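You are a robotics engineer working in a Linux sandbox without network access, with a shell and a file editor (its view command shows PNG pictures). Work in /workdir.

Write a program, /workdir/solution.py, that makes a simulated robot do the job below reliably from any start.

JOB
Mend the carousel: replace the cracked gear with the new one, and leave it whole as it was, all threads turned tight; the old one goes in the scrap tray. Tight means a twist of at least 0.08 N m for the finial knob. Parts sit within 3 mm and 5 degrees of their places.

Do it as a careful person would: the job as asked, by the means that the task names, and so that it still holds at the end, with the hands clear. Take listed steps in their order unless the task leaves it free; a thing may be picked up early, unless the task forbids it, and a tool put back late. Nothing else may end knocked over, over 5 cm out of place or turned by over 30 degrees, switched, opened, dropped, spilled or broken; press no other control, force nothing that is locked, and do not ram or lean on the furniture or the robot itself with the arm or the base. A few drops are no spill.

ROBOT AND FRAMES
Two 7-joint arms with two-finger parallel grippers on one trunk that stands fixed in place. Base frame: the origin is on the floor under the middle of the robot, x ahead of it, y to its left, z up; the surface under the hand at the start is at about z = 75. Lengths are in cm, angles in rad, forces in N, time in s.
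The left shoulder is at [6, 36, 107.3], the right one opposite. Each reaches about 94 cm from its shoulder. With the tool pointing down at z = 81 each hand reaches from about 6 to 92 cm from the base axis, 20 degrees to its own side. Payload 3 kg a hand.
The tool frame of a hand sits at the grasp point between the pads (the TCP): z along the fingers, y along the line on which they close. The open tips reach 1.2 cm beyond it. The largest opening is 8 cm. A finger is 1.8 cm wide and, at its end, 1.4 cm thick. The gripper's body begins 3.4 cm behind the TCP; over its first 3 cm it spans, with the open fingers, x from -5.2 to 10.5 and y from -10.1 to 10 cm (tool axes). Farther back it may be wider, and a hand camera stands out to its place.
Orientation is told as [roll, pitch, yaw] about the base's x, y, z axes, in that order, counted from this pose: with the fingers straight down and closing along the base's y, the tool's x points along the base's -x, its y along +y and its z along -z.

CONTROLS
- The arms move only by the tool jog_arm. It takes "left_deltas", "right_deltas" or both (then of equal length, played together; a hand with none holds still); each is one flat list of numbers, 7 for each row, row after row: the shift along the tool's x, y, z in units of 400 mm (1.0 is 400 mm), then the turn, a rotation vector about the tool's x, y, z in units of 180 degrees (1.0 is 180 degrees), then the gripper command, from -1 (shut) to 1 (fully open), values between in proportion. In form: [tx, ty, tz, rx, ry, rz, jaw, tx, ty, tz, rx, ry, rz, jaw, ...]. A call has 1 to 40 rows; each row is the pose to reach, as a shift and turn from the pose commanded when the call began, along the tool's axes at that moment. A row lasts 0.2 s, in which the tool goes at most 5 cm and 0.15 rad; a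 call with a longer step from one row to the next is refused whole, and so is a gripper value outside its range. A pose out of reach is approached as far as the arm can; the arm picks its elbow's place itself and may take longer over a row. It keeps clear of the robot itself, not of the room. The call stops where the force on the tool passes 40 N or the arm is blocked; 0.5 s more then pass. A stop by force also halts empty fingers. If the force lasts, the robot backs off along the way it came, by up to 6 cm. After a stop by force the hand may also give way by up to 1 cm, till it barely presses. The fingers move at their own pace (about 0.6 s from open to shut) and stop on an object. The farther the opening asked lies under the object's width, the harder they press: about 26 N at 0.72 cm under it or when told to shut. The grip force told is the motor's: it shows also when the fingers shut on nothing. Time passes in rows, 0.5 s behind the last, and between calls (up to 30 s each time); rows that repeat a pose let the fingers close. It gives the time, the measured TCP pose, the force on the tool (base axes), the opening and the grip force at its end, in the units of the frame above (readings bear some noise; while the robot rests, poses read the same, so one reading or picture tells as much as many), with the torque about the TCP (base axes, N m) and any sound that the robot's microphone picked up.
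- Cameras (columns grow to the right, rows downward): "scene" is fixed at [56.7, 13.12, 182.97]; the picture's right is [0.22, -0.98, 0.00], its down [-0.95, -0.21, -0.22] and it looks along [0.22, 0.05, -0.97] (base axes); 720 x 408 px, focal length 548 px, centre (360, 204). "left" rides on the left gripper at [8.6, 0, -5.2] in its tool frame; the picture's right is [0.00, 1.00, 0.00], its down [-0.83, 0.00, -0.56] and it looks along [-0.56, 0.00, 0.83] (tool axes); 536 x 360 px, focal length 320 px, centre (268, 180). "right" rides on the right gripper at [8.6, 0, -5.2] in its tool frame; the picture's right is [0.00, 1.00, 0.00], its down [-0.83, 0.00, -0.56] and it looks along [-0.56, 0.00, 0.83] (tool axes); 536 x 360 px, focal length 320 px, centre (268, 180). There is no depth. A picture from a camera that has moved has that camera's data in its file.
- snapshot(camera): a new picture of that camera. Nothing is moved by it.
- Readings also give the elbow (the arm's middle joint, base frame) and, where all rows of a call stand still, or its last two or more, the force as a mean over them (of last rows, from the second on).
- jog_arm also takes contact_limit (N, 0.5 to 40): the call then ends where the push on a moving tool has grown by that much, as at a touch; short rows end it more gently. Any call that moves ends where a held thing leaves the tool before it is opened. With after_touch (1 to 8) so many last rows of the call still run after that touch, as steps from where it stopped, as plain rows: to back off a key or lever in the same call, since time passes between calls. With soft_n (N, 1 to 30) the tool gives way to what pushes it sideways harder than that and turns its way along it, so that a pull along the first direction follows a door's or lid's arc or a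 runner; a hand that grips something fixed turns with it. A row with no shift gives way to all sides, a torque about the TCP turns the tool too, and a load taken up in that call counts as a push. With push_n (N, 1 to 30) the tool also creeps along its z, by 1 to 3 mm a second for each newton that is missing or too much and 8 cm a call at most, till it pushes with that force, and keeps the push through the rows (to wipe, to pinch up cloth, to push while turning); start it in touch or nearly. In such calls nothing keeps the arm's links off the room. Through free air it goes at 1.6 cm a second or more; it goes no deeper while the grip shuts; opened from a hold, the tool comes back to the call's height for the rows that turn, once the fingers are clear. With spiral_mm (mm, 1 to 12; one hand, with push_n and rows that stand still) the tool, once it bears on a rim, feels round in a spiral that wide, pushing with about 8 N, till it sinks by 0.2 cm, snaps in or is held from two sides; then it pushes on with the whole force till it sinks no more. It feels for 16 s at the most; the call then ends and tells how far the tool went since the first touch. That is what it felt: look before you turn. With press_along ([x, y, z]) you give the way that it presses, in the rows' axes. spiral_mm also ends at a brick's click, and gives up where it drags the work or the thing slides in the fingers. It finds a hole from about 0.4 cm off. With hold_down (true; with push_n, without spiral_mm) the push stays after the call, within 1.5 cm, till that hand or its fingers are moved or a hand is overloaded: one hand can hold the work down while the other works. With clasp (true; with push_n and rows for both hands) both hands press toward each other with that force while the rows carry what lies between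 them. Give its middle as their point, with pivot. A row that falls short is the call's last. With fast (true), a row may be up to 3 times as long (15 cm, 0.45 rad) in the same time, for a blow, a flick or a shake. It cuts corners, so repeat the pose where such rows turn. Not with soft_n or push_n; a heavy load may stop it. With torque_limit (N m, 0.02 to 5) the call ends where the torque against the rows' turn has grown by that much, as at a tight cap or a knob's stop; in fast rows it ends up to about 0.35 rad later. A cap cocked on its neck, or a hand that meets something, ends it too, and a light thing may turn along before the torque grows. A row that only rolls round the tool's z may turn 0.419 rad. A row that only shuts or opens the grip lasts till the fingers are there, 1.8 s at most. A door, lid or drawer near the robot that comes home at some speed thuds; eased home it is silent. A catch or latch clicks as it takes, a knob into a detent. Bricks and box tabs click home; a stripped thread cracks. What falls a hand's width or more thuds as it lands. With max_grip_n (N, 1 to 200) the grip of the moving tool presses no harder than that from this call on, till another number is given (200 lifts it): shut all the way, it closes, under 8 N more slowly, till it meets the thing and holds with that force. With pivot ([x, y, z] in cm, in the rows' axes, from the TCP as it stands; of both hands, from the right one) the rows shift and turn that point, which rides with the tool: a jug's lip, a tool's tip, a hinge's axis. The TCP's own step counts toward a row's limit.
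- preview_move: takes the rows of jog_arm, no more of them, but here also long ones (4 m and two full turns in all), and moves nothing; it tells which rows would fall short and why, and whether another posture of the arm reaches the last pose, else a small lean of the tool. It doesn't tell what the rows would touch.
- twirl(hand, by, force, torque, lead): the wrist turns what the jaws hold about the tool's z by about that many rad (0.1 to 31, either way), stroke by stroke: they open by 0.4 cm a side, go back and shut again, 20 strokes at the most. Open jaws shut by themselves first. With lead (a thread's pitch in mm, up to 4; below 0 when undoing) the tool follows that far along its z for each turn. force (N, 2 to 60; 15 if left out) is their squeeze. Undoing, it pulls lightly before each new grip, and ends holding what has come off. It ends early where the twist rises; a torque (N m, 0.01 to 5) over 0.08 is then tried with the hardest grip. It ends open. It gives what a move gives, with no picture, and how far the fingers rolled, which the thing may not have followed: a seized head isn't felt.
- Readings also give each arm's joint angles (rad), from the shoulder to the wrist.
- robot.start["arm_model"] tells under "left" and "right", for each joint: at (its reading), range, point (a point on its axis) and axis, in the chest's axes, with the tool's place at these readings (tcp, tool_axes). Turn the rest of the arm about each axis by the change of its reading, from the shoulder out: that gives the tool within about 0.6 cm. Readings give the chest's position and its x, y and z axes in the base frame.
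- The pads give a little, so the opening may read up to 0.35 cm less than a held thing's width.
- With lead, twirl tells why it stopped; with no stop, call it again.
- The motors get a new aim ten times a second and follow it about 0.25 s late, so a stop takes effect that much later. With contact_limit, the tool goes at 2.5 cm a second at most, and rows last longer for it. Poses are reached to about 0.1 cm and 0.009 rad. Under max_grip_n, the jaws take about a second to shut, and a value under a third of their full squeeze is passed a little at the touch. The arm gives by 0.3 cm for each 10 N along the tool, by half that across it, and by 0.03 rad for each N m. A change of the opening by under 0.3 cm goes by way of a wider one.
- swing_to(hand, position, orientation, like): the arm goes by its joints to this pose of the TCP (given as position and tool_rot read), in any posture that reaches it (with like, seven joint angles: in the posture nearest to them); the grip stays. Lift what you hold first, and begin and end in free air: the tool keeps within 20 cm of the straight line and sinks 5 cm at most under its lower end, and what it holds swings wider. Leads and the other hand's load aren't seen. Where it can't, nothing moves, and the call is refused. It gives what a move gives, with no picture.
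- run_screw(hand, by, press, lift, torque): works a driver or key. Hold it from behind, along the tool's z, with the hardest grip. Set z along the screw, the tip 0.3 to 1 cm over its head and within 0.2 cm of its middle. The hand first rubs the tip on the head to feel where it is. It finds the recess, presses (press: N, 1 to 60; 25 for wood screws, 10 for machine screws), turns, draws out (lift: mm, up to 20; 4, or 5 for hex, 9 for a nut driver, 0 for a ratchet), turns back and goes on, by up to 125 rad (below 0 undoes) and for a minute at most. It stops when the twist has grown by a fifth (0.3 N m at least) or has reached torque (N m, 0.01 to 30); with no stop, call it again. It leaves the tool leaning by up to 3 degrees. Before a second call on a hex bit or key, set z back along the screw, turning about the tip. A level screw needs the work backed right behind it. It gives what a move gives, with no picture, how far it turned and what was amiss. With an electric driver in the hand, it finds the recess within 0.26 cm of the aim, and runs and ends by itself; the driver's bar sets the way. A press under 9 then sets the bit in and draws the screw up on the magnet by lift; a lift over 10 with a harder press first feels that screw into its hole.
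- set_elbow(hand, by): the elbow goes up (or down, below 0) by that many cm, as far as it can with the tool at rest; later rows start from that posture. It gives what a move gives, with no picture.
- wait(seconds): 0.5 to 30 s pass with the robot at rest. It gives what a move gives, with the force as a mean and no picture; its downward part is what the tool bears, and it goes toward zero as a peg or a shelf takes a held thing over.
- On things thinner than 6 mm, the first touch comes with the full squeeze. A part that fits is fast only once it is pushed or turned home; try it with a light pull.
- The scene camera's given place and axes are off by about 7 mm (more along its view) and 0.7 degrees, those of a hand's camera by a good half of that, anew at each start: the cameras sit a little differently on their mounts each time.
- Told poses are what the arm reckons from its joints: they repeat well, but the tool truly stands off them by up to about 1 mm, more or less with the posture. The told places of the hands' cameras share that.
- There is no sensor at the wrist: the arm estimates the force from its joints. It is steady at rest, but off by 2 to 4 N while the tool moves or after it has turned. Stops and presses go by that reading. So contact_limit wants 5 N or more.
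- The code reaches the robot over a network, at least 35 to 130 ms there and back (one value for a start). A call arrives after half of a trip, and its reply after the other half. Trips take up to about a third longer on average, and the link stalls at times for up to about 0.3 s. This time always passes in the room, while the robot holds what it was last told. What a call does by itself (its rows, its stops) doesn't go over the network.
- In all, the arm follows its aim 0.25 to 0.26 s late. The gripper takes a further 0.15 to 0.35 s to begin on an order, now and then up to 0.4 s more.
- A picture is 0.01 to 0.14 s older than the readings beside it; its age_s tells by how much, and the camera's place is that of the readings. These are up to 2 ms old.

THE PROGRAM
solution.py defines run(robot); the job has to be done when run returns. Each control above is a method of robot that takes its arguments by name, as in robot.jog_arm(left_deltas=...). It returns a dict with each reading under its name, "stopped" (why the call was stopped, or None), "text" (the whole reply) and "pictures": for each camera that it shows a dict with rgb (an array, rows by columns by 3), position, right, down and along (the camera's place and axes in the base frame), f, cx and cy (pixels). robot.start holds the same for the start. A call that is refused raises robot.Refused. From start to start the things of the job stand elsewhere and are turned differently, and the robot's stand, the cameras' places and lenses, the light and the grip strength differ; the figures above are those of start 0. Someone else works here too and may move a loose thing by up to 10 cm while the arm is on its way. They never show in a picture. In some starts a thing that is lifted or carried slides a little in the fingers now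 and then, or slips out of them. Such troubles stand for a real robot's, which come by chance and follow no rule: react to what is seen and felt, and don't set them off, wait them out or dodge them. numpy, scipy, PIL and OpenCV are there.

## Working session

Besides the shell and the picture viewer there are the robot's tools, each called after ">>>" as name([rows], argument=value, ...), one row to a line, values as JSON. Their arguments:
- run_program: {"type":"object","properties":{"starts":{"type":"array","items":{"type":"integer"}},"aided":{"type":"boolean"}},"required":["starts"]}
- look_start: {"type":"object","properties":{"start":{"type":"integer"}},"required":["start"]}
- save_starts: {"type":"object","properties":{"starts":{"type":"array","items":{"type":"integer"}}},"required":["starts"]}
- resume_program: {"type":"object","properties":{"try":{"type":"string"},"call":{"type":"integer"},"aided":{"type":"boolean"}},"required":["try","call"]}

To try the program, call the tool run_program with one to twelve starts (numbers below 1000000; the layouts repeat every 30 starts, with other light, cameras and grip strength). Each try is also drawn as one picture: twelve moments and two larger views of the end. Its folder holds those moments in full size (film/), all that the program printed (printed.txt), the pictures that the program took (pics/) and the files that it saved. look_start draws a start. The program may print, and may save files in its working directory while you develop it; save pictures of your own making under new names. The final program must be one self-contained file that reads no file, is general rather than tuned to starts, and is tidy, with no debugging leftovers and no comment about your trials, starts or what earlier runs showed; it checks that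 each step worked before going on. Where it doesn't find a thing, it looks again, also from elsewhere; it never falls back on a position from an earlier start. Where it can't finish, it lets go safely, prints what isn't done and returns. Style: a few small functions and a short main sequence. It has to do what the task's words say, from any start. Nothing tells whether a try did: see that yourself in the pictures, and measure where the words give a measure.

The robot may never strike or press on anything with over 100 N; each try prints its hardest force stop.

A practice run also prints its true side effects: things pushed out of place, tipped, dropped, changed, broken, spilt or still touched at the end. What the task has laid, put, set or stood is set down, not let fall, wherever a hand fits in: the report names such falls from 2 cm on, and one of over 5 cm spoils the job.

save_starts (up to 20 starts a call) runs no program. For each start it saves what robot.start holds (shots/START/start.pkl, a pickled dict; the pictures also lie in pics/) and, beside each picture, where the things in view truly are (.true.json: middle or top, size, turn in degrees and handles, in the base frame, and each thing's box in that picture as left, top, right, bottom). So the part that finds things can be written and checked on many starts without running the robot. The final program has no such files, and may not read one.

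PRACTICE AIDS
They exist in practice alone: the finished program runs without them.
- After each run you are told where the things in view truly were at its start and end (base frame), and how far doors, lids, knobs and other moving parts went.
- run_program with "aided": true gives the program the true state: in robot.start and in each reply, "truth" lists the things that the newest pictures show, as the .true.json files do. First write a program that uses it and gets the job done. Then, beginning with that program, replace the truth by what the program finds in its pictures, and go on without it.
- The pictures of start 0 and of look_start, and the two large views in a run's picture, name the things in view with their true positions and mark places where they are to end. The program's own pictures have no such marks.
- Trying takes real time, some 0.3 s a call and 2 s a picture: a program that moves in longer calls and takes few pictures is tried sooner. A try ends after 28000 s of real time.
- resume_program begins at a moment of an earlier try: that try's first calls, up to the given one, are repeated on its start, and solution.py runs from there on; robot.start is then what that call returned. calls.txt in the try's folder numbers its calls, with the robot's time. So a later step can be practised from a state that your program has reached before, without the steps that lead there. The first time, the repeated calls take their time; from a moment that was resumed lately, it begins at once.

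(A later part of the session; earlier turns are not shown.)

```bash
cd /workdir && sed -n 280,560p core.py
```

```text
        return np.arcsin(z), middle + wrap(np.arctan2(y, x) - middle)

    def outward(self, position):
        return np.arctan2(position[1] - self.shoulder[1], position[0] - self.shoulder[0])

    def slack(self, position, attitude):
        """By how much the arm could stretch farther at a pose."""
        fingers = tool_frame(*attitude).apply(UP)
        arm = position - 20.7 * fingers - self.shoulder
        return 71.9 - np.hypot(arm @ fingers, np.linalg.norm(np.cross(arm, fingers)) - 8.8)

    def body(self, position, attitude):
        """Balls (centres, radii) round the gripper, and round the wrist however the elbow stands."""
        frame = tool_frame(*attitude)
        root = position - 20.7 * frame.apply(UP)
        inward = (self.shoulder - root) / np.linalg.norm(self.shoulder - root)
        x, y, _ = frame.inv().apply(inward)
        wrists = root + 8.8 * frame.apply(ahead(np.arctan2(y, x) + self.sign * np.linspace(0, 1, 5)))
        centres = np.vstack([position + frame.apply(GRIPPER), wrists, wrists + 8 * inward])
        return centres, np.r_[np.zeros(len(GRIPPER)), np.full(10, 6.5)]

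    def jog(self, rows, **options):
        """Play rows of (shift, turn) in the tool's axes."""
        rows = np.c_[np.array(rows) / np.repeat([40, np.pi], 3), np.full(len(rows), self.opening / 4 - 1)]
        return self.read(self.robot.jog_arm(**{f"{self.side}_deltas": rows.ravel().tolist()}, **options))

    def move(self, position, attitude=None, step=4.0, **options):
        """Go in a straight line; returns why it ended early, if it did."""
        if attitude is not None:
            self.wanted = attitude
        start, end = np.r_[self.aim[0], self.attitude], np.r_[position, self.wanted]
        count = int(max(np.linalg.norm((end - start)[:3]) / step, np.linalg.norm((end - start)[3:]) / 0.13)) + 2
        for leg in np.array_split(np.linspace(start, end, count), count // 23 + 1):
            origin, back = self.aim[0], self.aim[1].inv()
            stopped = self.jog([np.r_[back.apply(pose[:3] - origin), (back * tool_frame(*pose[3:])).as_rotvec()]
                                for pose in leg], **options)
            if stopped:
                return stopped
            frames = Rotation.concatenate([tool_frame(*leg[-1, 3:]), self.frame])
            self.aim = 0.7 * leg[-1, :3] + 0.3 * self.position, frames.mean([0.7, 0.3])
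        return ""

    def settle(self, position):
        """Creep up to a position, and close in on it as far as the arm can."""
        for _ in range(4):
            self.move(position, step=0.2)
            if apart(self.position, position) < 0.035:
                break

    def level(self, height, **options):
        return self.move(np.r_[self.aim[0][:2], height], **options)

    def press(self, position, step=0.1):
        """Sink to a position until something is touched."""
        stopped = self.move(position, step=step, contact_limit=5)
        if stopped:
            self.aim = np.r_[position[:2], self.position[2]], tool_frame(*self.wanted)
        return stopped

    def touch(self, position):
        """Sink onto something that should stop the hand at a position; returns how much higher it does."""
        if self.position[2] > position[2] + 2:
            self.press(position + UP, step=0.45)
        for _ in range(3):
            if not self.press(position - 0.5 * UP) or self.position[2] < position[2] + 0.15:
                break
        return self.position[2] - position[2]

    def unfold(self):
        """Swing to a pose high over the table, in the posture that leaves the joints most room."""
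        self.wanted = FLAT, 0.0
        self.read(self.robot.swing_to(hand=self.side, position=[70, 34 * self.sign, SURVEY_Z],
                                      orientation=[0, FLAT, np.pi], like=[0, 0.3, 0, 2.0, 0, 0.2, -np.pi]))

    def rise(self):
        if self.position[2] < LOOK_Z - 0.5:
            self.level(LOOK_Z, step=2.5)

    def travel(self, position, attitude, step=4.0):
        """Go to a pose above everything on the table."""
        self.rise()
        if self.move(position, attitude, step) == "out of reach":
            self.level(SURVEY_Z)
            self.unfold()
            if self.move(position, attitude, step) == "out of reach":
                raise Trouble("a place is out of the arm's reach")

    def rest(self):
        self.travel([52, 44 * self.sign, 116], self.attitude)

    def jaws(self, opening, force=200):
        self.opening, aim = opening, self.aim
        self.jog([np.zeros(6)] * 2, max_grip_n=force)
        self.aim = aim

    def roll(self, angle, advance=0.0):
        """Turn the upright hand clockwise while it sinks by advance."""
        shares = np.linspace(0, 1, int(max(abs(angle) / 0.4, abs(advance) / 0.1)) + 2)[1:]
        position, frame = self.aim
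        if self.jog(np.outer(shares, [0, 0, advance, 0, 0, angle])):
            raise Trouble("the wrist was stopped while turning")
        self.aim = position - advance * UP, frame * Rotation.from_rotvec([0, 0, angle])
        self.wanted = 0.0, self.attitude[1]

    def face(self, turn):
        """Roll the upright hand to a heading, counted from the arm's own."""
        self.roll(self.attitude[1] - self.outward(self.position) - turn)

    def twirl(self, angle, **options):
        """Turn a knob on its thread, stroke by stroke; returns why that ended early, if it did."""
        stopped = self.read(self.robot.twirl(hand=self.side, by=angle, lead=10 * PITCH * np.sign(angle), **options))
        self.opening = 0.0 if "still held" in stopped else self.gap
        self.wanted = 0.0, self.attitude[1]
        return stopped

    def view(self):
        aim = self.aim
        self.read(self.robot.wait(seconds=0.5))
        self.aim = aim
        return View(self.robot.snapshot(camera=self.side)["pictures"][self.side], self)

    def attitudes(self, place, lean):
        """Attitudes for work at a place. Unless the arm is stretched out, the wrist must stay bent."""
        least = 30 if lean and self.slack(place, (lean, self.outward(place))) > 12 else -22.5
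        turns = sorted(np.radians(np.arange(least, 121 if lean else 211, 7.5)), key=lambda turn: abs(turn - 0.8))
        return [(lean, self.outward(place) + self.sign * turn) for turn in turns]

    def look(self, place, height=LOOK_Z):
        """A view from straight above a place, or from as near to that as the arm reaches."""
        poses = [(np.r_[place[:2], height] - 4 * ahead(heading), (lean, heading))
                 for lean, heading in self.attitudes(np.r_[place[:2], height], FLAT)]
        position, attitude = max(poses, key=lambda pose: min(self.slack(*pose), 3))
        position -= max(0, 2 - self.slack(position, attitude)) * ahead(self.outward(position))
        self.rise()
        self.opening = 8.0
        self.travel(position, attitude)
        return self.view()


# ---------------------------------------------------------------- the job

class Bench:
    """The things on the table, and the steps that handle them."""

    def __init__(self, robot):
        self.left, self.right = Hand(robot, "left"), Hand(robot, "right")
        self.hand = self.left
        self.table = TABLE
        self.on_table = np.ones(GRID.shape[:2], bool)
        self.load = None  # the part in the hand
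        self.offset = None  # the middle of its underside, in the tool frame
        self.taken = None  # the attitude it was taken in
        self.home = None  # the carousel's position and yaw as found
        self.base = Part("base", BLUE, ring(5.8, 3.4, 3.4), [(5.8, 3.4), (0.3, AXLE_TOP)])
        self.old_gear = Part("cracked gear", BEIGE, ring(1.57, 0.6), [(1.7, 0.7), (0.8, 1.8)], 1.0, 2.05, 1.23, STEEP)
        self.new_gear = Part("new gear", LIGHT, np.vstack([ring(1.57, 0.6), ring(0.22, 1.8, hole=True)]),
                             [(1.7, 0.7), (0.8, 1.8)], 1.0, 2.05, 1.23, STEEP, PIN_TOP)
        self.drive = Part("green gear", GREEN, np.vstack([ring(1.96, 0.6), ring(0.32, 2.55, hole=True)]),
                          [(2.0, 0.7), (0.9, 2.6)], 2.15, 2.65, 1.7)
        self.lid = Part("lid", YELLOW, ring(5.8, 1.0, 0.2), [(5.8, 1.0), (1.4, 2.0)], 2.6, 2.47, 2.72, FLAT, 3.9)
        self.platform = Part("platform", LIGHT, ring(6.0, 0.4, 0.4), [(6.0, 2.4), (1.2, 6.1)], 4.7, 4.4, 2.35)
        self.canopy = Part("canopy", RED, stripes(), [(6.2, 2.0), (3.6, 2.9), (1.2, 4.2)], 9.4, 4.3, 2.3, FLAT, 12.8)
        self.finial = Part("finial", YELLOW, ring(1.17, 1.3, 1.3), [(1.2, 2.1)], 13.7, 1.35, 2.33, 0.0)
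        self.tray = Part("tray", RED, ring(7.5, 3.0), [(7.5, 3.0)])
        self.stack = [self.base, self.old_gear, self.drive, self.lid, self.platform, self.canopy, self.finial]
        self.things = self.stack + [self.new_gear, self.tray]
        for part in self.things:
            part.position = (TABLE + part.seat * (part in self.stack)) * UP

    @property
    def top(self):
        """The part by which the carousel is seen from above."""
        return [part for part in self.stack if part.radius > 5][-1]

    def seat(self, part):
        """Where a part belongs in the carousel."""
        return self.base.position + part.seat * UP + (part.lean == STEEP) * PIN_OFFSET * ahead(self.base.yaw)

    # ---- finding things

    def shift(self, part, position):
        """Note a part's new position; what stands on the same axle has moved with it."""
        step = np.r_[position[:2] - part.position[:2], 0]
        for other in self.stack if part in self.stack and part.lean != STEEP else [part]:
            other.position = other.position + step

    def likeness(self, part, view):
        """How much each cell of the table looks like a part, leaving out the other known things."""
        others = [other for other in self.things if apart(other.position, view.origin) < 40
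                  and apart(other.position, part.position) > max(other.radius, part.radius)]
        return spot(part, view, others) * self.on_table

    def sightings(self, part, view, near):
        """Places in a view that look like a part, the nearest first."""
        score = self.likeness(part, view) - 1e-3 * apart(GRID, near)
        places = GRID[(score > 0.45) & (score == ndimage.maximum_filter(score, 13))]
        return places[np.argsort(apart(places, near))]

    def measure(self, part, view):
        """Refine a part's position by its outline in a close view; tells whether it is there."""
        if part is self.canopy:
            part.yaw = stripe_yaw(part, view)
        pose, _, share = fit(part, [view])
        if share < 0.45:
            return False
        self.shift(part, pose)
        part.yaw = pose[3]
        return True

    def centre(self, view):
        """Take the open carousel's position from the bright top of its axle, and its turn from the pin."""
        axle = Part("axle", LIGHT, ring(0.215, AXLE_TOP), [], position=self.base.position)
        self.shift(self.base, fit(axle, [view], (0.2, 0.2, 0))[0])
        if self.top is self.base:
            self.base.yaw = pin_yaw(self.base, view)

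    def confirm(self, part, place):
        """Look straight down on a place; tells whether the part is there."""
        last, view = part.position, self.hand.look(place)
        for found in self.sightings(part, view, place)[:1]:
            self.shift(part, found)
            if apart(found, place) < 3 and (part is self.tray or self.measure(part, view)):
                if part is self.top and self.finial not in self.stack:
                    self.centre(view)
                return True
        self.shift(part, last)
        return False

    def locate(self, part):
        """Look for a part where it was, then from higher up, then all over the table."""
        if self.confirm(part, part.position):
            return
        for station in [part.position] + [s for s in STATIONS if self.hand is self.left or s[1] < 20]:
            places = self.sightings(part, self.hand.look(station, SURVEY_Z), part.position)
            if any(self.confirm(part, place) for place in places[:3]):
                return
        raise Trouble(f"the {part.name} cannot be found")

    def calibrate(self):
        """Fit the camera's mount and the table's height to views of the canopy from all sides."""
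        hand, canopy = self.hand, self.canopy
        views = [hand.look(canopy.position, height) for height in (104, LOOK_Z)]
        out = hand.outward(canopy.position)
        for turn in np.radians([0, 270, 180, 90]):
            hand.travel(np.r_[canopy.position[:2], LOOK_Z] - ahead(out), (0, out + turn))
            views.append(hand.view())
        pose, change, _ = fit(canopy, views, (1, 1, 1), mount=(0.3, 0.005))
        hand.mount += change
        self.table = pose[2] - canopy.seat
        self.shift(canopy, pose)
        for part in self.things:
            part.position = part.position + (self.table - TABLE) * UP
        self.home = self.base.position, pose[3]

    def map_table(self, views):
        """Note for each cell how far it is from the edge of the bare table, and from tall things."""
        cells = np.fmax.reduce([table_map(view, self.table) for view in views])
        strange = (cells != 1) & (apart(GRID, self.base.position) > 9) & (apart(GRID, self.tray.position) > 10.5)
        self.on_table = ~ndimage.binary_opening(strange, np.ones((13, 13)), border_value=1)
        clutter = ~self.on_table & (cells == 0) & (cells == 1).any(1, keepdims=True)
        self.to_clutter = CELL * ndimage.distance_transform_edt(~ndimage.binary_opening(clutter, iterations=3))
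        self.to_edge = CELL * ndimage.distance_transform_edt(cells == 1)

    def survey(self):
        self.right.rest()
        self.left.unfold()
        views = [self.hand.look(station, SURVEY_Z) for station in STATIONS]
        for part in self.canopy, self.tray, self.new_gear:
            score = sum(self.likeness(part, view).clip(0) ** 2 for view in views)
            self.shift(part, GRID.reshape(-1, 2)[score.argmax()])
            self.locate(part)
            if part is self.canopy:
                self.calibrate()
            elif part is self.tray:
                self.map_table(views)

    # ---- planning

    def clearance(self, hand, position, attitude, part):
        """How far the gripper at a pose stays from everything but the part."""
        points, sizes = hand.body(position, attitude)
```

```bash
cd /workdir && sed -n 560,900p core.py; cat dev.py; cat sm.sh
```

```text
        points, sizes = hand.body(position, attitude)
        feet = points[sizes == 0, :2] - np.outer(points[sizes == 0, 2] - self.table, [0.4, 0])  # the leaflet leans back
        gaps = [ndimage.map_coordinates(self.to_clutter, (feet - GRID[0, 0]).T / CELL, order=1, cval=9).min()]
        for other in self.things:
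            if other is not part and apart(position, other.position) > other.radius:
                for radius, height in other.solids:
                    beside, above = apart(points, other.position) - radius, points[:, 2] - other.position[2] - height
                    to_balls = np.hypot(beside.clip(0), above.clip(0)) - sizes
                    gaps.append(np.where(sizes, to_balls, np.maximum(beside, 3 * above)).min())
        return min(gaps)

    def attitude(self, hand, lean, part, position, margins=(1.5, 0.8, 0.2)):
        """The best attitude in which a hand can hold the part at a position, or None."""
        options = hand.attitudes(position, lean)
        if apart(position, self.seat(part)) < 1:
            if part.lean == STEEP:  # the axle must pass between finger and camera
                headings = wrap(self.base.yaw + np.pi) + np.radians([-45, 45])
                options = [(lean, heading) for heading in sorted(headings, key=lambda h: abs(h - 0.85))]
            elif part is self.load and part.lean == FLAT:  # turn it back as it was
                options.sort(key=lambda option: abs(option[1] - self.taken[1] + part.turned))
                margins = margins[1:]
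        for margin in margins:
            for attitude in options:
                point = part.grasp_point(position, attitude)
                if hand.slack(point, attitude) > margin and self.clearance(hand, point, attitude, part) > margin:
                    return attitude
        return None

    def free_place(self, part, holds):
        """A bare place where the part can be reached in each of the holds (hand, lean)."""
        handy = (50, 50) if part is self.finial else (70, self.base.position[1] + 12)
        if any(hand is self.right for hand, _ in holds):
            handy = 72, 0
        for margin in 1.5, 0.6:
            room = self.to_edge > max(part.radius, 4) + margin
            for other in self.things:
                if other is not part:
                    spacing = margin * (2.7 if other in (self.base, self.new_gear) else 1.4)
                    room &= apart(GRID, other.position) > part.radius + other.radius + spacing
            places = np.c_[GRID[room], np.full(room.sum(), self.table)]
            for place in places[np.argsort((places[:, :2] - handy) ** 2 @ [3, 1])][::3]:
                if all(self.attitude(*hold, part, place, [margin]) for hold in holds):
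                    return place
        raise Trouble(f"there is no room for the {part.name}")

    def holds_for(self, part, target):
        """The hold in which a part can be taken where it lies, and the one that brings it to the target."""
        far = target is self.tray and not self.attitude(self.left, part.lean, part, target.position, [0.8])
        holds = [(hand, lean) for hand in ([self.right, self.left] if far else [self.left, self.right])
                 for lean in ([part.lean] if part in self.stack else [part.lean, 0.0, FLAT])]
        for hold in holds:
            if self.attitude(*hold, part, part.position):
                return hold, holds[0]
        raise Trouble(f"no hand reaches the {part.name}")

    def use(self, hand):
        """Let the other hand go out of the way. A new hand's camera is checked against the base."""
        if hand is not self.hand:
            self.hand.rest()
            self.hand = hand
            hand.unfold()
            if not hand.mount.any():
                views = [hand.look(self.base.position, height) for height in (104, LOOK_Z)]
                hand.mount += fit(self.base, views, (0, 0, 0), mount=(0.3, 0.005))[1]

    # ---- handling

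    def grasp(self, part, lean, landmark):
        """Grasp a part that has just been located, after a last look from close by."""
        hand, expected = self.hand, part.position
        attitude = self.attitude(hand, lean, part, expected)
        point = part.grasp_point(expected, attitude)
        hand.opening = part.width + 1.5
        hand.travel(np.r_[point[:2], LOOK_Z], attitude)
        hand.move(point + 3.3 * UP, step=2.5)
        if not self.measure(landmark, hand.view()) or apart(part.position, expected) > 0.3:
            raise Mishap(f"the {part.name} has moved")
        hand.move(part.grasp_point(part.position, attitude), step=0.4, contact_limit=8)
        self.load, self.taken = part, attitude
        hand.jaws(0)
        if abs(hand.gap - part.width) > 0.25 or hand.position[2] > point[2] + 0.3:
            hand.jaws(part.width + 1.5)
            raise Mishap(f"the {part.name} is badly held")
        self.offset = hand.frame.inv().apply(part.position - hand.position) * [1, 0, 1]

    def carry(self, place):
        """Bring the load over a place; returns where the TCP must go to put it there."""
        hand, part = self.hand, self.load
        attitude = self.attitude(hand, self.taken[0], part, place)
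        if attitude is None:
            raise Trouble(f"the place for the {part.name} cannot be reached")
        if part in self.stack:
            if part is self.finial:
                self.unscrew()
            self.stack.remove(part)
        hand.level(CARRY_Z, step=1.5)
        goal = place - tool_frame(*attitude).apply(self.offset)
        hand.travel(np.r_[goal[:2], CARRY_Z], attitude, step=3)
        return goal

    def release(self, place):
        part, self.load = self.load, None
        self.hand.jaws(part.width + 1.2)
        part.position = place
        part.turned += self.hand.attitude[1] - self.taken[1]

    def set_down(self, place):
        """Let go of the load at a place, provided that it is felt to stand there."""
        if -0.3 < self.hand.touch(self.carry(place)) < 1.0:
            self.release(place)

    def park(self, *holds):
        """Set the load down on the bare table, where it can also be taken in any hold that is named."""
        while self.load:
            place = self.free_place(self.load, [(self.hand, self.taken[0]), *holds])
            self.set_down(place)
            if self.load:
                self.to_edge[apart(GRID, place) < self.load.radius + 3] = 0

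    def put_on(self):
        """Lower the load over its axle or pin, let go and press it home."""
        hand, part = self.hand, self.load
        goal = self.carry(self.seat(part))
        entry = goal + (part.entry - part.seat) * UP
        hand.move(entry + 1.6 * UP, step=0.45, contact_limit=8)
        hand.settle(entry + 1.0 * UP)
        if hand.press(entry - 0.7 * UP) and hand.position[2] > entry[2] - 0.35:
            down = hand.frame.inv().apply(-UP).tolist()
            hand.jog([np.zeros(6)] * 4, push_n=4, spiral_mm=3, press_along=down)
        goal[:2] = hand.aim[0][:2]
        if not -0.3 < hand.touch(goal) < part.entry - part.seat - 0.5:
            raise Mishap(f"the {part.name} does not go on")
        self.release(self.seat(part))
        self.stack.append(part)
        self.press_home(part, goal)

    def press_home(self, part, goal):
        """Press on a part's hub with the fingertips, and check its height."""
        hand = self.hand
        lift = part.solids[-1][1] + FINGERTIP - part.hold
        hand.level(hand.position[2] + lift + 0.5)
        hand.jaws(part.width - 0.8)
        if abs(hand.touch(goal + lift * UP)) > 0.25:
            raise Mishap(f"the {part.name} does not go home")

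    def recover(self):
        """After a mishap, park the load. One that was lost lies on its seat or somewhere below the hand."""
        hand, part = self.hand, self.load
        if hand.opening == 0:
            self.park()
        elif part:
            hand.jaws(part.width + 1.5)
            below, self.load = np.r_[hand.position[:2], self.table], None
            self.stack = [other for other in self.stack if other is not part]
            part.position = self.seat(part)
            if apart(below, part.position) < 1 and self.measure(part, hand.look(below)):
                self.stack.append(part)
            else:
                part.position = below

    def handle(self, part, action, target=None):
        """Find a target and a part, take the part and do an action with it; begin anew after a mishap."""
        for _ in range(TRIES):
            try:
                self.recover()
                landmark = self.canopy if part is self.finial and part in self.stack else part
                if target:
                    self.locate(target)
                self.locate(landmark)
                (hand, lean), needed = self.holds_for(part, target)
                if hand is self.hand:
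                    self.grasp(part, lean, landmark)
                    if (hand, lean) == needed:
                        return action()
                    self.park(needed)
                    hand = needed[0]
                self.use(hand)
            except Mishap as mishap:
                print(f"Trying again: {mishap}.")
        raise Trouble(f"the {part.name} could not be handled")

    # ---- the finial

    def stroke(self, angle, force=12):
        """Turn the finial clockwise, bearing on it so that the carousel stays put."""
        hand, finial, advance = self.hand, self.finial, PITCH * angle / (2 * np.pi)
        hand.jaws(0, force)
        hand.roll(0, 0.3)
        hand.roll(angle, advance)
        hand.jaws(finial.width + 1.1)
        finial.position = finial.position - advance * UP
        hand.roll(-angle, hand.aim[0][2] - finial.position[2] - finial.hold)

    def unscrew(self):
        """Turn the finial off its thread, and keep hold of it."""
        self.hand.jaws(self.finial.width + 1.1)
        self.hand.face(-0.3)
        self.stroke(-0.5, force=200)
        for _ in range(7):
            self.stroke(-STROKE)
        if "come off" not in self.hand.twirl(-20):
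            raise Mishap("the finial does not come off")
        self.offset = self.finial.hold * UP

    def screw(self):
        """Set the finial on the axle and run it down its thread."""
        hand, finial = self.hand, self.finial
        self.carry(self.seat(finial))
        hand.face(STROKE - 0.3)
        hand.level(LOOK_Z)
        if not self.measure(self.canopy, hand.view()):
            raise Mishap("the carousel has moved")
        tip = self.base.position + AXLE_TOP * UP
        entry = tip - hand.frame.apply(self.offset)
        hand.settle(entry + UP)
        if not -0.3 < hand.touch(entry) < 1.0:
            raise Mishap("the finial does not meet the axle")
        finial.position = tip
        for _ in range(6):
            self.stroke(STROKE)
        if not any("rose" in hand.twirl(8, torque=0.05) for _ in range(3)):
            raise Mishap("the finial does not run down its thread")
        self.release(self.seat(finial))
        self.stack.append(finial)

    def tighten(self):
        """Nip the finial until the whole carousel, though pressed on the table, turns along."""
        hand, canopy = self.hand, self.canopy
        hand.face(0.8)
        self.measure(canopy, hand.view())
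        start = canopy.yaw
        for _ in range(8):
            self.stroke(0.25, force=200)
            if self.measure(canopy, hand.view()) and wrap(start - canopy.yaw, np.pi / 3) > 0.05:
                return
        if "rose" not in hand.twirl(6, torque=0.1):
            raise Trouble("the finial does not get tight")

    # ---- the steps

    def move_carousel(self, place, turn=0.0):
        """Lift the whole carousel just off the table by its hub, and set it down close by."""
        def lift_over():
            hand = self.hand
            goal = hand.position + place - self.base.position
            hand.level(goal[2] + 1, step=0.2)
            hand.move(goal + UP, (FLAT, self.taken[1] + turn), step=0.1)
            hand.touch(goal)
            self.release(self.canopy.position)
            self.shift(self.base, place)

        self.handle(self.canopy, lift_over)

    def take_apart(self):
        short = 2 - self.left.slack(self.finial.position, (0, 0))
        if short > 0:
            self.move_carousel(self.base.position - short * ahead(self.left.outward(self.base.position)))
        for part in self.finial, self.canopy, self.platform, self.lid, self.drive:
            self.handle(part, self.park)

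    def scrap(self):
        self.set_down(self.tray.position + TRAY_FLOOR * UP)
        if self.load:
            raise Mishap("the floor of the tray is not felt")
        self.locate(self.tray)
        self.locate(self.old_gear)
        if apart(self.old_gear.position, self.tray.position) > 4:
            raise Mishap("the cracked gear is not in the tray")

    def remove_gear(self):
        self.locate(self.base)
        self.old_gear.position = self.seat(self.old_gear)
        self.handle(self.old_gear, self.scrap, self.tray)
        self.use(self.left)

    def rebuild(self):
        for part in self.new_gear, self.drive, self.lid, self.platform, self.canopy:
            self.handle(part, self.put_on, self.top)
        self.handle(self.finial, self.screw, self.canopy)

    def put_back(self):
        """Stand the carousel as it was found."""
        place, yaw = self.home
        turn = wrap(yaw - self.canopy.yaw, np.pi / 3)
        if apart(place, self.base.position) > 0.2 or abs(turn) > 0.05:
            self.move_carousel(place, turn)
        self.locate(self.canopy)


def run(robot):
    bench = Bench(robot)
    steps = {"finding the things": bench.survey,
             "taking the carousel apart": bench.take_apart,
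             "scrapping the cracked gear": bench.remove_gear,
             "rebuilding the carousel with the new gear": bench.rebuild,
             "tightening the finial": bench.tighten,
             "standing the carousel as it was": bench.put_back}
    try:
        for name in list(steps):
            steps[name]()
            del steps[name]
        print("The carousel is mended.")
    except (Trouble, robot.Refused) as trouble:
        print(f"Stopped because {trouble}. Not done: {', '.join(steps)}.")
    for step in bench.recover, bench.hand.rest:
        with suppress(Trouble, robot.Refused):
            step()


# ================= development wrapper =================
import pickle as _pk, sys as _sys, time as _time, traceback as _tb
np.set_printoptions(suppress=True, precision=2, linewidth=200)
_NAMES={'base':'carousel base','cracked gear':'cracked gear','new gear':'new gear','green gear':'green gear','lid':'base lid','platform':'car platform','canopy':'striped canopy','finial':'finial knob','tray':'scrap tray'}
class _Dev:
    truth={}; n=0; t=0; bench=None; seen={}
def _who():
    f=_sys._getframe(2); out=[]; part=None
    while f and f.f_code.co_name not in ('run',):
        if f.f_code.co_name not in ('jog','<listcomp>','<genexpr>','call'): out.append(f.f_code.co_name)
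        if part is None and isinstance(f.f_locals.get('part'),Part): part=f.f_locals['part']
        f=f.f_back
    return '<'.join(out[:4]),part or (_Dev.bench and _Dev.bench.finial)
def _true(part):
    for k,t in _Dev.truth.items():
        if k==_NAMES[part.name] or (part.name=='green gear' and 'gear' in k and k not in ('new gear','cracked gear')): return t
def _ts(part):
    t=part and _true(part)
    return f"{part.name} true {t['centre'][:2]} foot {t['foot_top_z'][0]} y{t['yaw']:.0f} t{t['tilt']}" if t else ''
class _Robot:
    def __init__(s,r): s.r=r; s.start=r.start; s.Refused=r.Refused
    def __getattr__(s,name):
        def call(**kw):
            who,part=_who(); _Dev.n+=1
            try: o=getattr(s.r,name)(**kw)
            except s.r.Refused as e: print(f'#{_Dev.n} REFUSED',who,e); raise
            if name=='snapshot':
                _Dev.truth={t['name']:t for t in o.get('truth',[]) if 'centre' in t}
                b=_Dev.bench; h=b.hand; pic=dict(o['pictures'][kw['camera']]); del pic['rgb']
                _pk.dump(dict(pic=pic,truth=_Dev.truth,who=who,part=part and part.name,side=kw['camera'],mount=h.mount.copy(),table=b.table,pos=h.position,quat=h.frame.as_quat(),gap=h.gap,
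                    things={p.name:(None if p.position is None else p.position.copy(),p.yaw) for p in b.things},stack=[p.name for p in b.stack]),open(f'v{_Dev.n:03d}.pkl','wb'))
                print(f'#{_Dev.n} snap {who} {_ts(part)} | {_ts(b.base)}')
            elif 'time' in o and name!='wait':
                side=kw.get('hand') or ('left' if 'left_deltas' in kw else 'right')
                extra=[x[:200] for x in o['text'].split('\n') if not x.startswith(('left_','right_','left joints','right joints','chest','time','stops so','stopped'))]
                print(f"#{_Dev.n} t{o['time']} {side[0]} {who} p{np.array(o[side+'_position'])} F{np.array(o[side+'_ft_force'])} gap {o[side+'_finger_gap']} g{o[side+'_grasp_force']} q{np.array(o[side+'_joint angles']).round(1)}",'STOP '+o['stopped'].split(';')[0][:150] if o['stopped'] else '',extra or '')
            return o
        return call
_fit=fit
def fit(part,views,*a,**k):
    r=_fit(part,views,*a,**k); t=_true(part)
    print('   fit',part.name,r[0][:3],'d',r[0][:3]-part.position,'ang',np.degrees(r[0][3:6]).round(1),'share %.2f'%r[2],*(['err',r[0][:2]-t['centre'][:2]] if t else []),*(['mount',r[1][:3],np.degrees(r[1][3:])] if r[1].any() else []))
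    return r
_init=Bench.__init__
def _init2(s,*a): _init(s,*a); _Dev.bench=s
Bench.__init__=_init2
_run=run
def run(robot):
    try: _run(_Robot(robot))
    except Exception: print(_tb.format_exc())
    print(' '*2500)
_touch=Hand.touch
def _touch2(s,p):
    r=_touch(s,p); print('   TOUCH',_sys._getframe(1).f_code.co_name,round(r,2)); return r
Hand.touch=_touch2
_sight=Bench.sightings
def _sight2(s,part,view,near):
    r=_sight(s,part,view,near); print('   sight',part.name,r[:4].tolist(),'max %.2f'%s.likeness(part,view).max()); return r
Bench.sightings=_sight2
for d in runs/$1_*; do echo "== $d $(grep -E '^(Trying|Stopped|The car|Trace)' $d/printed.txt | cut -c1-100 | tr '\n' ' ') $(grep -o 'heard: [a-z]*' $d/printed.txt | tr '\n' ' ') spirals $(grep -cE '^#[0-9]+ t[0-9.]+ l put_on' $d/printed.txt) nips $(( $(grep -c 'snap view<tighten' $d/printed.txt) - 1 )) oor $(grep -c 'out of reach' $d/printed.txt)"; grep TOUCH $d/printed.txt | awk '$3>0.14||$3<-0.14{printf "%s%d %s, ", substr($2,1,3),NR,$3}'; grep -o "twirl<screw.*" $d/printed.txt | sed 's/.*g[0-9.]* //; s/the twist at the wrist//; s/to the torque asked for//' | tr '\n' ' '; echo; done
```

>>> run_program(starts=[1,7,13,19,24,2,3,8,15,21,22,25], aided=true)

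```text
start 1: the program ran to its end; ended at 229 s after 119 calls; force stops 0; side effects: none; picture: runs/032_start1/film.png
truly, at the start (base frame, cm): carousel base middle [84.8, 22.1, 82.2], turned -122.0 degrees; base lid middle [84.8, 22.1, 78.6], turned -122.0 degrees; car platform middle [84.8, 22.1, 82.8], turned -122.0 degrees; striped canopy middle [84.8, 22.1, 86.5], turned -122.0 degrees; new gear middle [71.6, 44.0, 75.9], turned -139.0 degrees; finial knob middle [84.8, 22.1, 89.8], turned -122.0 degrees; scrap tray top [80.1, -1.4, 75.4], turned -72.0 degrees
truly, at the end (base frame, cm): carousel base middle [83.5, 22.1, 82.2], turned -119.0 degrees; base lid middle [83.5, 22.1, 78.6], turned -119.0 degrees; car platform middle [83.5, 22.1, 82.8], turned -119.0 degrees; striped canopy middle [83.5, 22.1, 86.5], turned -119.0 degrees; new gear middle [71.6, 44.0, 75.9], turned -139.0 degrees; finial knob middle [68.6, 51.6, 76.1], turned -101.0 degrees; scrap tray top [80.1, -1.4, 75.4], turned -72.0 degrees; scrap tray middle [80.1, -1.4, 76.5], turned -72.0 degrees; leaflet middle [110.4, 45.1, 88.3], turned -93.0 degrees; mug middle [115.5, 0.0, 79.7], turned -50.0 degrees

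start 7: the program ran to its end; ended at 210 s after 105 calls; force stops 0; side effects: none; picture: runs/032_start7/film.png
truly, at the start (base frame, cm): carousel base middle [74.7, 20.0, 82.2], turned -97.0 degrees; base lid middle [74.7, 20.0, 78.6], turned -97.0 degrees; car platform middle [74.7, 20.0, 82.8], turned -97.0 degrees; striped canopy middle [74.7, 20.0, 86.5], turned -97.0 degrees; new gear middle [72.7, -1.1, 75.9], turned -72.0 degrees; finial knob middle [74.7, 20.0, 89.8], turned -97.0 degrees; scrap tray top [83.0, 2.0, 75.4], turned 177.0 degrees
truly, at the end (base frame, cm): carousel base middle [74.9, 19.9, 82.2], turned -94.0 degrees; base lid middle [74.9, 19.9, 78.6], turned -94.0 degrees; car platform middle [74.9, 19.9, 82.8], turned -94.0 degrees; striped canopy middle [74.9, 19.9, 86.5], turned -94.0 degrees; new gear middle [72.7, -1.1, 75.9], turned -72.0 degrees; finial knob middle [69.0, 50.0, 76.1], turned -60.0 degrees; scrap tray top [83.0, 2.0, 75.4], turned 177.0 degrees; scrap tray middle [83.0, 2.0, 76.5], turned 177.0 degrees; leaflet middle [109.8, 25.7, 88.3], turned -97.0 degrees

start 13: the program ran to its end; ended at 263 s after 128 calls; force stops 0; side effects: none; picture: runs/032_start13/film.png
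truly, at the start (base frame, cm): carousel base middle [80.9, 10.0, 82.2], turned -101.0 degrees; base lid middle [80.9, 10.0, 78.6], turned -101.0 degrees; car platform middle [80.9, 10.0, 82.8], turned -101.0 degrees; striped canopy middle [80.9, 10.0, 86.5], turned -101.0 degrees; new gear middle [84.0, 23.1, 75.9], turned 90.0 degrees; finial knob middle [80.9, 10.0, 89.8], turned -101.0 degrees; scrap tray top [83.6, -13.1, 75.4], turned -98.0 degrees
truly, at the end (base frame, cm): carousel base middle [80.3, 10.2, 82.2], turned -100.0 degrees; base lid middle [80.3, 10.2, 78.6], turned -100.0 degrees; car platform middle [80.3, 10.2, 82.8], turned -100.0 degrees; striped canopy middle [80.3, 10.2, 86.5], turned -100.0 degrees; new gear middle [84.0, 23.1, 75.9], turned 90.0 degrees; finial knob middle [73.5, 50.5, 76.1], turned -50.0 degrees; scrap tray top [83.6, -13.1, 75.4], turned -98.0 degrees; scrap tray middle [83.6, -13.1, 76.5], turned -98.0 degrees; leaflet middle [111.5, 28.6, 88.3], turned -101.0 degrees

start 19: the program ran to its end; ended at 209 s after 105 calls; force stops 0; side effects: none; picture: runs/032_start19/film.png
truly, at the start (base frame, cm): carousel base middle [79.5, 7.9, 82.2], turned -109.0 degrees; base lid middle [79.5, 7.9, 78.6], turned -109.0 degrees; car platform middle [79.5, 7.9, 82.8], turned -109.0 degrees; striped canopy middle [79.5, 7.9, 86.5], turned -109.0 degrees; new gear middle [87.0, -7.7, 75.9], turned -175.0 degrees; finial knob middle [79.5, 7.9, 89.8], turned -109.0 degrees; scrap tray top [70.7, -13.5, 75.4], turned -78.0 degrees; scrap tray middle [70.7, -13.5, 76.5], turned -78.0 degrees
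truly, at the end (base frame, cm): carousel base middle [79.5, 7.9, 82.2], turned -109.0 degrees; base lid middle [79.5, 7.9, 78.6], turned -109.0 degrees; car platform middle [79.5, 7.9, 82.8], turned -109.0 degrees; striped canopy middle [79.5, 7.9, 86.5], turned -109.0 degrees; new gear middle [87.0, -7.7, 75.9], turned -175.0 degrees; finial knob middle [68.4, 48.9, 76.1], turned 90.0 degrees; scrap tray top [70.7, -13.5, 75.4], turned -78.0 degrees; scrap tray middle [70.7, -13.5, 76.5], turned -78.0 degrees; leaflet middle [106.8, 24.4, 88.3], turned -106.0 degrees

start 24: the program ran to its end; ended at 256 s after 124 calls; force stops 0; side effects: none; picture: runs/032_start24/film.png
truly, at the start (base frame, cm): carousel base middle [81.0, 11.3, 82.2], turned -129.0 degrees; base lid middle [81.0, 11.3, 78.6], turned -129.0 degrees; car platform middle [81.0, 11.3, 82.8], turned -129.0 degrees; striped canopy middle [81.0, 11.3, 86.5], turned -129.0 degrees; new gear middle [71.0, 29.4, 75.9], turned 144.0 degrees; finial knob middle [81.0, 11.3, 89.8], turned -129.0 degrees; scrap tray top [78.0, -20.3, 75.4], turned -76.0 degrees; scrap tray middle [78.0, -20.3, 76.5], turned -76.0 degrees
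truly, at the end (base frame, cm): carousel base middle [80.8, 11.4, 82.2], turned -126.0 degrees; base lid middle [80.8, 11.4, 78.6], turned -126.0 degrees; car platform middle [80.8, 11.4, 82.8], turned -125.0 degrees; striped canopy middle [80.8, 11.4, 86.5], turned -125.0 degrees; new gear middle [71.0, 29.4, 75.9], turned 144.0 degrees; scrap tray top [78.0, -20.3, 75.4], turned -76.0 degrees; leaflet middle [103.9, 12.3, 88.3], turned -98.0 degrees; scrap tray middle [78.0, -20.3, 76.5], turned -76.0 degrees

start 2: the program ran to its end; ended at 211 s after 105 calls; force stops 0; side effects: none; picture: runs/032_start2/film.png
truly, at the start (base frame, cm): carousel base middle [69.0, 5.4, 82.2], turned -135.0 degrees; base lid middle [69.0, 5.4, 78.6], turned -135.0 degrees; car platform middle [69.0, 5.4, 82.8], turned -135.0 degrees; striped canopy middle [69.0, 5.4, 86.5], turned -135.0 degrees; new gear middle [81.1, 4.2, 75.9], turned -137.0 degrees; finial knob middle [69.0, 5.4, 89.8], turned -135.0 degrees; scrap tray top [73.8, -14.6, 75.4], turned -82.0 degrees; leaflet middle [97.3, 21.9, 88.3], turned -92.0 degrees; scrap tray middle [73.8, -14.6, 76.5], turned -82.0 degrees
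truly, at the end (base frame, cm): carousel base middle [68.9, 5.2, 82.2], turned -131.0 degrees; base lid middle [68.9, 5.2, 78.6], turned -131.0 degrees; car platform middle [68.9, 5.2, 82.8], turned -131.0 degrees; striped canopy middle [68.9, 5.2, 86.5], turned -131.0 degrees; new gear middle [81.1, 4.2, 75.9], turned -137.0 degrees; finial knob middle [63.7, 50.1, 76.1], turned -101.0 degrees; scrap tray top [73.8, -14.6, 75.4], turned -82.0 degrees; scrap tray middle [73.8, -14.6, 76.5], turned -82.0 degrees; leaflet middle [97.3, 21.9, 88.3], turned -92.0 degrees

start 3: the program ran to its end; ended at 215 s after 111 calls; force stops 0; side effects: none; picture: runs/032_start3/film.png
truly, at the start (base frame, cm): carousel base middle [78.9, 9.5, 82.2], turned -71.0 degrees; base lid middle [78.9, 9.5, 78.6], turned -71.0 degrees; car platform middle [78.9, 9.5, 82.8], turned -71.0 degrees; striped canopy middle [78.9, 9.5, 86.5], turned -71.0 degrees; new gear middle [84.3, 31.1, 75.9], turned -112.0 degrees; finial knob middle [78.9, 9.5, 89.8], turned -71.0 degrees; scrap tray top [85.7, -20.1, 75.4], turned -55.0 degrees
truly, at the end (base frame, cm): carousel base middle [79.1, 9.5, 82.2], turned -65.0 degrees; base lid middle [79.1, 9.5, 78.6], turned -65.0 degrees; car platform middle [79.1, 9.5, 82.8], turned -65.0 degrees; striped canopy middle [79.1, 9.5, 86.5], turned -65.0 degrees; new gear middle [84.3, 31.1, 75.9], turned -112.0 degrees; scrap tray top [85.7, -20.1, 75.4], turned -55.0 degrees; leaflet middle [103.0, 25.8, 88.3], turned -100.0 degrees; scrap tray middle [85.7, -20.1, 76.5], turned -55.0 degrees

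start 8: the program ran to its end; ended at 204 s after 105 calls; force stops 0; side effects: none; picture: runs/032_start8/film.png
truly, at the start (base frame, cm): carousel base middle [75.4, 0.6, 82.2], turned -152.0 degrees; base lid middle [75.4, 0.6, 78.6], turned -152.0 degrees; car platform middle [75.4, 0.6, 82.8], turned -152.0 degrees; striped canopy middle [75.4, 0.6, 86.5], turned -152.0 degrees; new gear middle [77.0, 14.1, 75.9], turned 146.0 degrees; finial knob middle [75.4, 0.6, 89.8], turned -152.0 degrees; scrap tray top [74.8, -21.4, 75.4], turned -115.0 degrees; scrap tray middle [74.8, -21.4, 76.5], turned -115.0 degrees
truly, at the end (base frame, cm): carousel base middle [75.4, 0.6, 82.2], turned -151.0 degrees; base lid middle [75.4, 0.6, 78.6], turned -151.0 degrees; car platform middle [75.4, 0.6, 82.8], turned -151.0 degrees; striped canopy middle [75.4, 0.6, 86.5], turned -151.0 degrees; new gear middle [77.0, 14.1, 75.9], turned 146.0 degrees; finial knob middle [63.6, 50.1, 76.1], turned -94.0 degrees; scrap tray top [74.8, -21.4, 75.4], turned -115.0 degrees; scrap tray middle [74.8, -21.4, 76.5], turned -115.0 degrees; leaflet middle [97.3, 18.3, 88.3], turned -91.0 degrees; mug middle [110.5, -20.0, 79.7], turned -50.0 degrees

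start 15: the program ran to its end; ended at 209 s after 105 calls; force stops 0; side effects: none; picture: runs/032_start15/film.png
truly, at the start (base frame, cm): carousel base middle [77.6, 28.7, 82.2], turned -20.0 degrees; base lid middle [77.6, 28.7, 78.6], turned -20.0 degrees; car platform middle [77.6, 28.7, 82.8], turned -20.0 degrees; striped canopy middle [77.6, 28.7, 86.5], turned -20.0 degrees; new gear middle [78.2, 46.5, 75.9], turned -143.0 degrees; finial knob middle [77.6, 28.7, 89.8], turned -20.0 degrees; scrap tray top [83.8, 5.5, 75.4], turned -100.0 degrees; scrap tray middle [83.8, 5.5, 76.5], turned -100.0 degrees
truly, at the end (base frame, cm): carousel base middle [77.7, 28.7, 82.2], turned -19.0 degrees; base lid middle [77.7, 28.7, 78.6], turned -19.0 degrees; car platform middle [77.7, 28.7, 82.8], turned -18.0 degrees; striped canopy middle [77.7, 28.7, 86.5], turned -18.0 degrees; new gear middle [78.2, 46.5, 75.9], turned -143.0 degrees; finial knob middle [69.0, 50.1, 76.1], turned 12.0 degrees; scrap tray top [83.8, 5.5, 75.4], turned -100.0 degrees; scrap tray middle [83.8, 5.5, 76.5], turned -100.0 degrees; leaflet middle [100.8, 41.9, 88.3], turned -84.0 degrees

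start 21: the program ran to its end; ended at 206 s after 105 calls; force stops 0; side effects: none; picture: runs/032_start21/film.png
truly, at the start (base frame, cm): carousel base middle [74.2, 14.7, 82.2], turned -81.0 degrees; base lid middle [74.2, 14.7, 78.6], turned -81.0 degrees; car platform middle [74.2, 14.7, 82.8], turned -81.0 degrees; striped canopy middle [74.2, 14.7, 86.5], turned -81.0 degrees; new gear middle [68.9, 25.3, 75.9], turned 167.0 degrees; finial knob middle [74.2, 14.7, 89.8], turned -81.0 degrees; scrap tray top [70.6, -9.0, 75.4], turned 79.0 degrees; scrap tray middle [70.6, -9.0, 76.5], turned 79.0 degrees
truly, at the end (base frame, cm): carousel base middle [74.3, 14.6, 82.2], turned -80.0 degrees; base lid middle [74.3, 14.5, 78.6], turned -80.0 degrees; car platform middle [74.3, 14.5, 82.8], turned -80.0 degrees; striped canopy middle [74.3, 14.5, 86.5], turned -80.0 degrees; new gear middle [68.9, 25.3, 75.9], turned 167.0 degrees; finial knob middle [64.0, 50.1, 76.1], turned -36.0 degrees; scrap tray top [70.6, -9.0, 75.4], turned 79.0 degrees; scrap tray middle [70.6, -9.0, 76.5], turned 79.0 degrees; leaflet middle [99.1, 11.4, 88.3], turned -76.0 degrees

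start 22: the program ran to its end; ended at 205 s after 105 calls; force stops 0; side effects: none; picture: runs/032_start22/film.png
truly, at the start (base frame, cm): carousel base middle [78.7, 16.2, 82.2], turned -57.0 degrees; base lid middle [78.7, 16.2, 78.6], turned -57.0 degrees; car platform middle [78.7, 16.2, 82.8], turned -57.0 degrees; striped canopy middle [78.7, 16.2, 86.5], turned -57.0 degrees; new gear middle [83.8, 31.7, 75.9], turned 37.0 degrees; finial knob middle [78.7, 16.2, 89.8], turned -57.0 degrees; scrap tray top [72.7, -7.2, 75.4], turned -78.0 degrees; scrap tray middle [72.7, -7.2, 76.5], turned -78.0 degrees
truly, at the end (base frame, cm): carousel base middle [78.7, 16.2, 82.2], turned -57.0 degrees; base lid middle [78.7, 16.2, 78.6], turned -57.0 degrees; car platform middle [78.7, 16.2, 82.8], turned -57.0 degrees; striped canopy middle [78.7, 16.2, 86.5], turned -57.0 degrees; new gear middle [83.8, 31.7, 75.9], turned 37.0 degrees; finial knob middle [63.5, 47.5, 76.1], turned -24.0 degrees; scrap tray top [72.7, -7.2, 75.4], turned -78.0 degrees; scrap tray middle [72.7, -7.2, 76.5], turned -78.0 degrees; leaflet middle [104.6, 41.0, 88.3], turned -89.0 degrees; mug middle [110.5, -5.0, 79.7], turned -50.0 degrees

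start 25: the program ran to its end; ended at 216 s after 105 calls; force stops 0; side effects: none; picture: runs/032_start25/film.png
truly, at the start (base frame, cm): carousel base middle [75.0, 15.1, 82.2], turned -130.0 degrees; base lid middle [75.0, 15.1, 78.6], turned -130.0 degrees; car platform middle [75.0, 15.1, 82.8], turned -130.0 degrees; striped canopy middle [75.0, 15.1, 86.5], turned -130.0 degrees; new gear middle [72.5, 29.7, 75.9], turned -104.0 degrees; finial knob middle [75.0, 15.1, 89.8], turned -130.0 degrees; scrap tray top [83.2, -11.8, 75.4], turned -91.0 degrees; scrap tray middle [83.2, -11.8, 76.5], turned -91.0 degrees
truly, at the end (base frame, cm): carousel base middle [75.0, 15.1, 82.2], turned -130.0 degrees; base lid middle [75.0, 15.1, 78.6], turned -130.0 degrees; car platform middle [75.0, 15.1, 82.8], turned -130.0 degrees; striped canopy middle [75.0, 15.1, 86.5], turned -130.0 degrees; new gear middle [72.5, 29.7, 75.9], turned -104.0 degrees; finial knob middle [68.5, 50.1, 76.1], turned -86.0 degrees; scrap tray top [83.2, -11.8, 75.4], turned -91.0 degrees; scrap tray middle [83.2, -11.8, 76.5], turned -91.0 degrees; leaflet middle [102.6, 21.6, 88.3], turned -96.0 degrees
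```

```bash
cd /workdir && grep -A25 Traceback runs/032_start7/printed.txt | cut -c1-200 | head -40; grep -B6 Traceback runs/032_start7/printed.txt | cut -c1-250
```

```text
Traceback (most recent call last):
  File "solution.py", line 917, in run
    try: _run(_Robot(robot))
         ~~~~^^^^^^^^^^^^^^^
  File "solution.py", line 859, in run
    steps[name]()
    ~~~~~~~~~~~^^
  File "solution.py", line 818, in take_apart
    self.handle(part, self.park)
    ~~~~~~~~~~~^^^^^^^^^^^^^^^^^
  File "solution.py", line 728, in handle
    self.locate(landmark)
    ~~~~~~~~~~~^^^^^^^^^^
  File "solution.py", line 510, in locate
    if self.confirm(part, part.position):
       ~~~~~~~~~~~~^^^^^^^^^^^^^^^^^^^^^
  File "solution.py", line 503, in confirm
    self.centre(view)
    ~~~~~~~~~~~^^^^^^
  File "solution.py", line 492, in centre
    self.shift(self.base, fit(axle, [view], (0.2, 0.2, 0))[0])
                          ~~~^^^^^^^^^^^^^^^^^^^^^^^^^^^^^
  File "solution.py", line 909, in fit
    r=_fit(part,views,*a,**k); t=_true(part)
                                 ~~~~~^^^^^^
  File "solution.py", line 884, in _true
#101 t203.8 l jaws<release<set_down<park p[68.96 50.   76.41] F[ 1.1 -0.4 -0.2] gap 3.52 g0.1 q[-0.3  0.8  0.1  1.8 -0.1  0.6 -2.3]  
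#102 t206.0 l move<level<rise<look p[68.96 49.98 93.52] F[ 0.3 -2.3 -0.9] gap 3.52 g0.0 q[-0.4  0.4  0.2  1.8 -0.1  0.9 -2.3]  
#103 t208.6 l move<travel<look<confirm p[71.31 17.92 93.48] F[-1.9  0.   1.7] gap 8.0 g0.1 q[ 0.3  0.4 -0.   1.9 -1.2  0.6 -1.3]  
#105 snap view<look<confirm<locate canopy true [74.9, 19.9] foot 84.4 y-94 t0 | base true [74.9, 19.9] foot 75.0 y-94 t0
   sight canopy [[75.0, 20.0]] max 0.80
   fit canopy [74.92 19.93 84.45] d [-0.08 -0.07  0.  ] ang [-34.2   0.    0. ] share 1.00 err [0.02 0.03]
Traceback (most recent call last):
```

```bash
cd /workdir && grep -E "lift_over|move_carousel|TOUCH" runs/032_start1/printed.txt | cut -c1-260; ls runs | tail -30
```

```text
#47 t69.1 l move<grasp<handle<move_carousel p[84.7  21.91 91.99] F[ 3.3 -0.2 -0.9] gap 3.75 g0.0 q[ 0.2  0.8  0.   1.4 -1.   0.7 -1.6]  
#49 snap view<grasp<handle<move_carousel canopy true [84.8, 22.1] foot 84.4 y-122 t0 | base true [84.8, 22.1] foot 75.0 y-122 t0
#50 t72.9 l move<grasp<handle<move_carousel p[84.63 21.93 88.64] F[-2.  -1.5  0.3] gap 3.75 g0.0 q[ 0.2  0.8  0.   1.4 -1.1  0.6 -1.5]  
#51 t74.2 l jaws<grasp<handle<move_carousel p[84.59 21.97 88.65] F[-2.8  0.8 -0.3] gap 2.36 g41.0 q[ 0.2  0.8  0.   1.4 -1.1  0.6 -1.5]  
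#52 t76.0 l move<level<lift_over<handle p[84.7  21.84 89.58] F[-2.1 -0.6 -8.4] gap 2.36 g40.4 q[ 0.2  0.8  0.   1.4 -1.   0.6 -1.5]  
#53 t79.8 l move<lift_over<handle<move_carousel p[83.24 22.23 89.64] F[-1.  -0.9 -8.1] gap 2.36 g41.3 q[ 0.2  0.8  0.   1.5 -1.1  0.6 -1.5]  
   TOUCH lift_over 0.04
#55 t84.5 l jaws<release<lift_over<handle p[83.23 22.19 88.67] F[0.1 0.1 0.8] gap 3.46 g0.1 q[ 0.2  0.8  0.   1.5 -1.1  0.6 -1.5]  
   TOUCH set_down 0.14
028_start3
029_start1
029_start2
029_start5
029_start8
030_start1
031_start1
031_start10
031_start11
031_start13
031_start16
031_start17
031_start18
031_start20
031_start4
031_start6
031_start7
031_start9
032_start1
032_start13
032_start15
032_start19
032_start2
032_start21
032_start22
032_start24
032_start25
032_start3
032_start7
032_start8
```

```bash
cd /workdir && sed -i "s/_NAMES={'base':'carousel base',/_NAMES={'axle':'carousel base','base':'carousel base',/" dev.py && cat core.py dev.py > solution.py && python -c "import solution" && grep -c axle dev.py
```

```text
1
```

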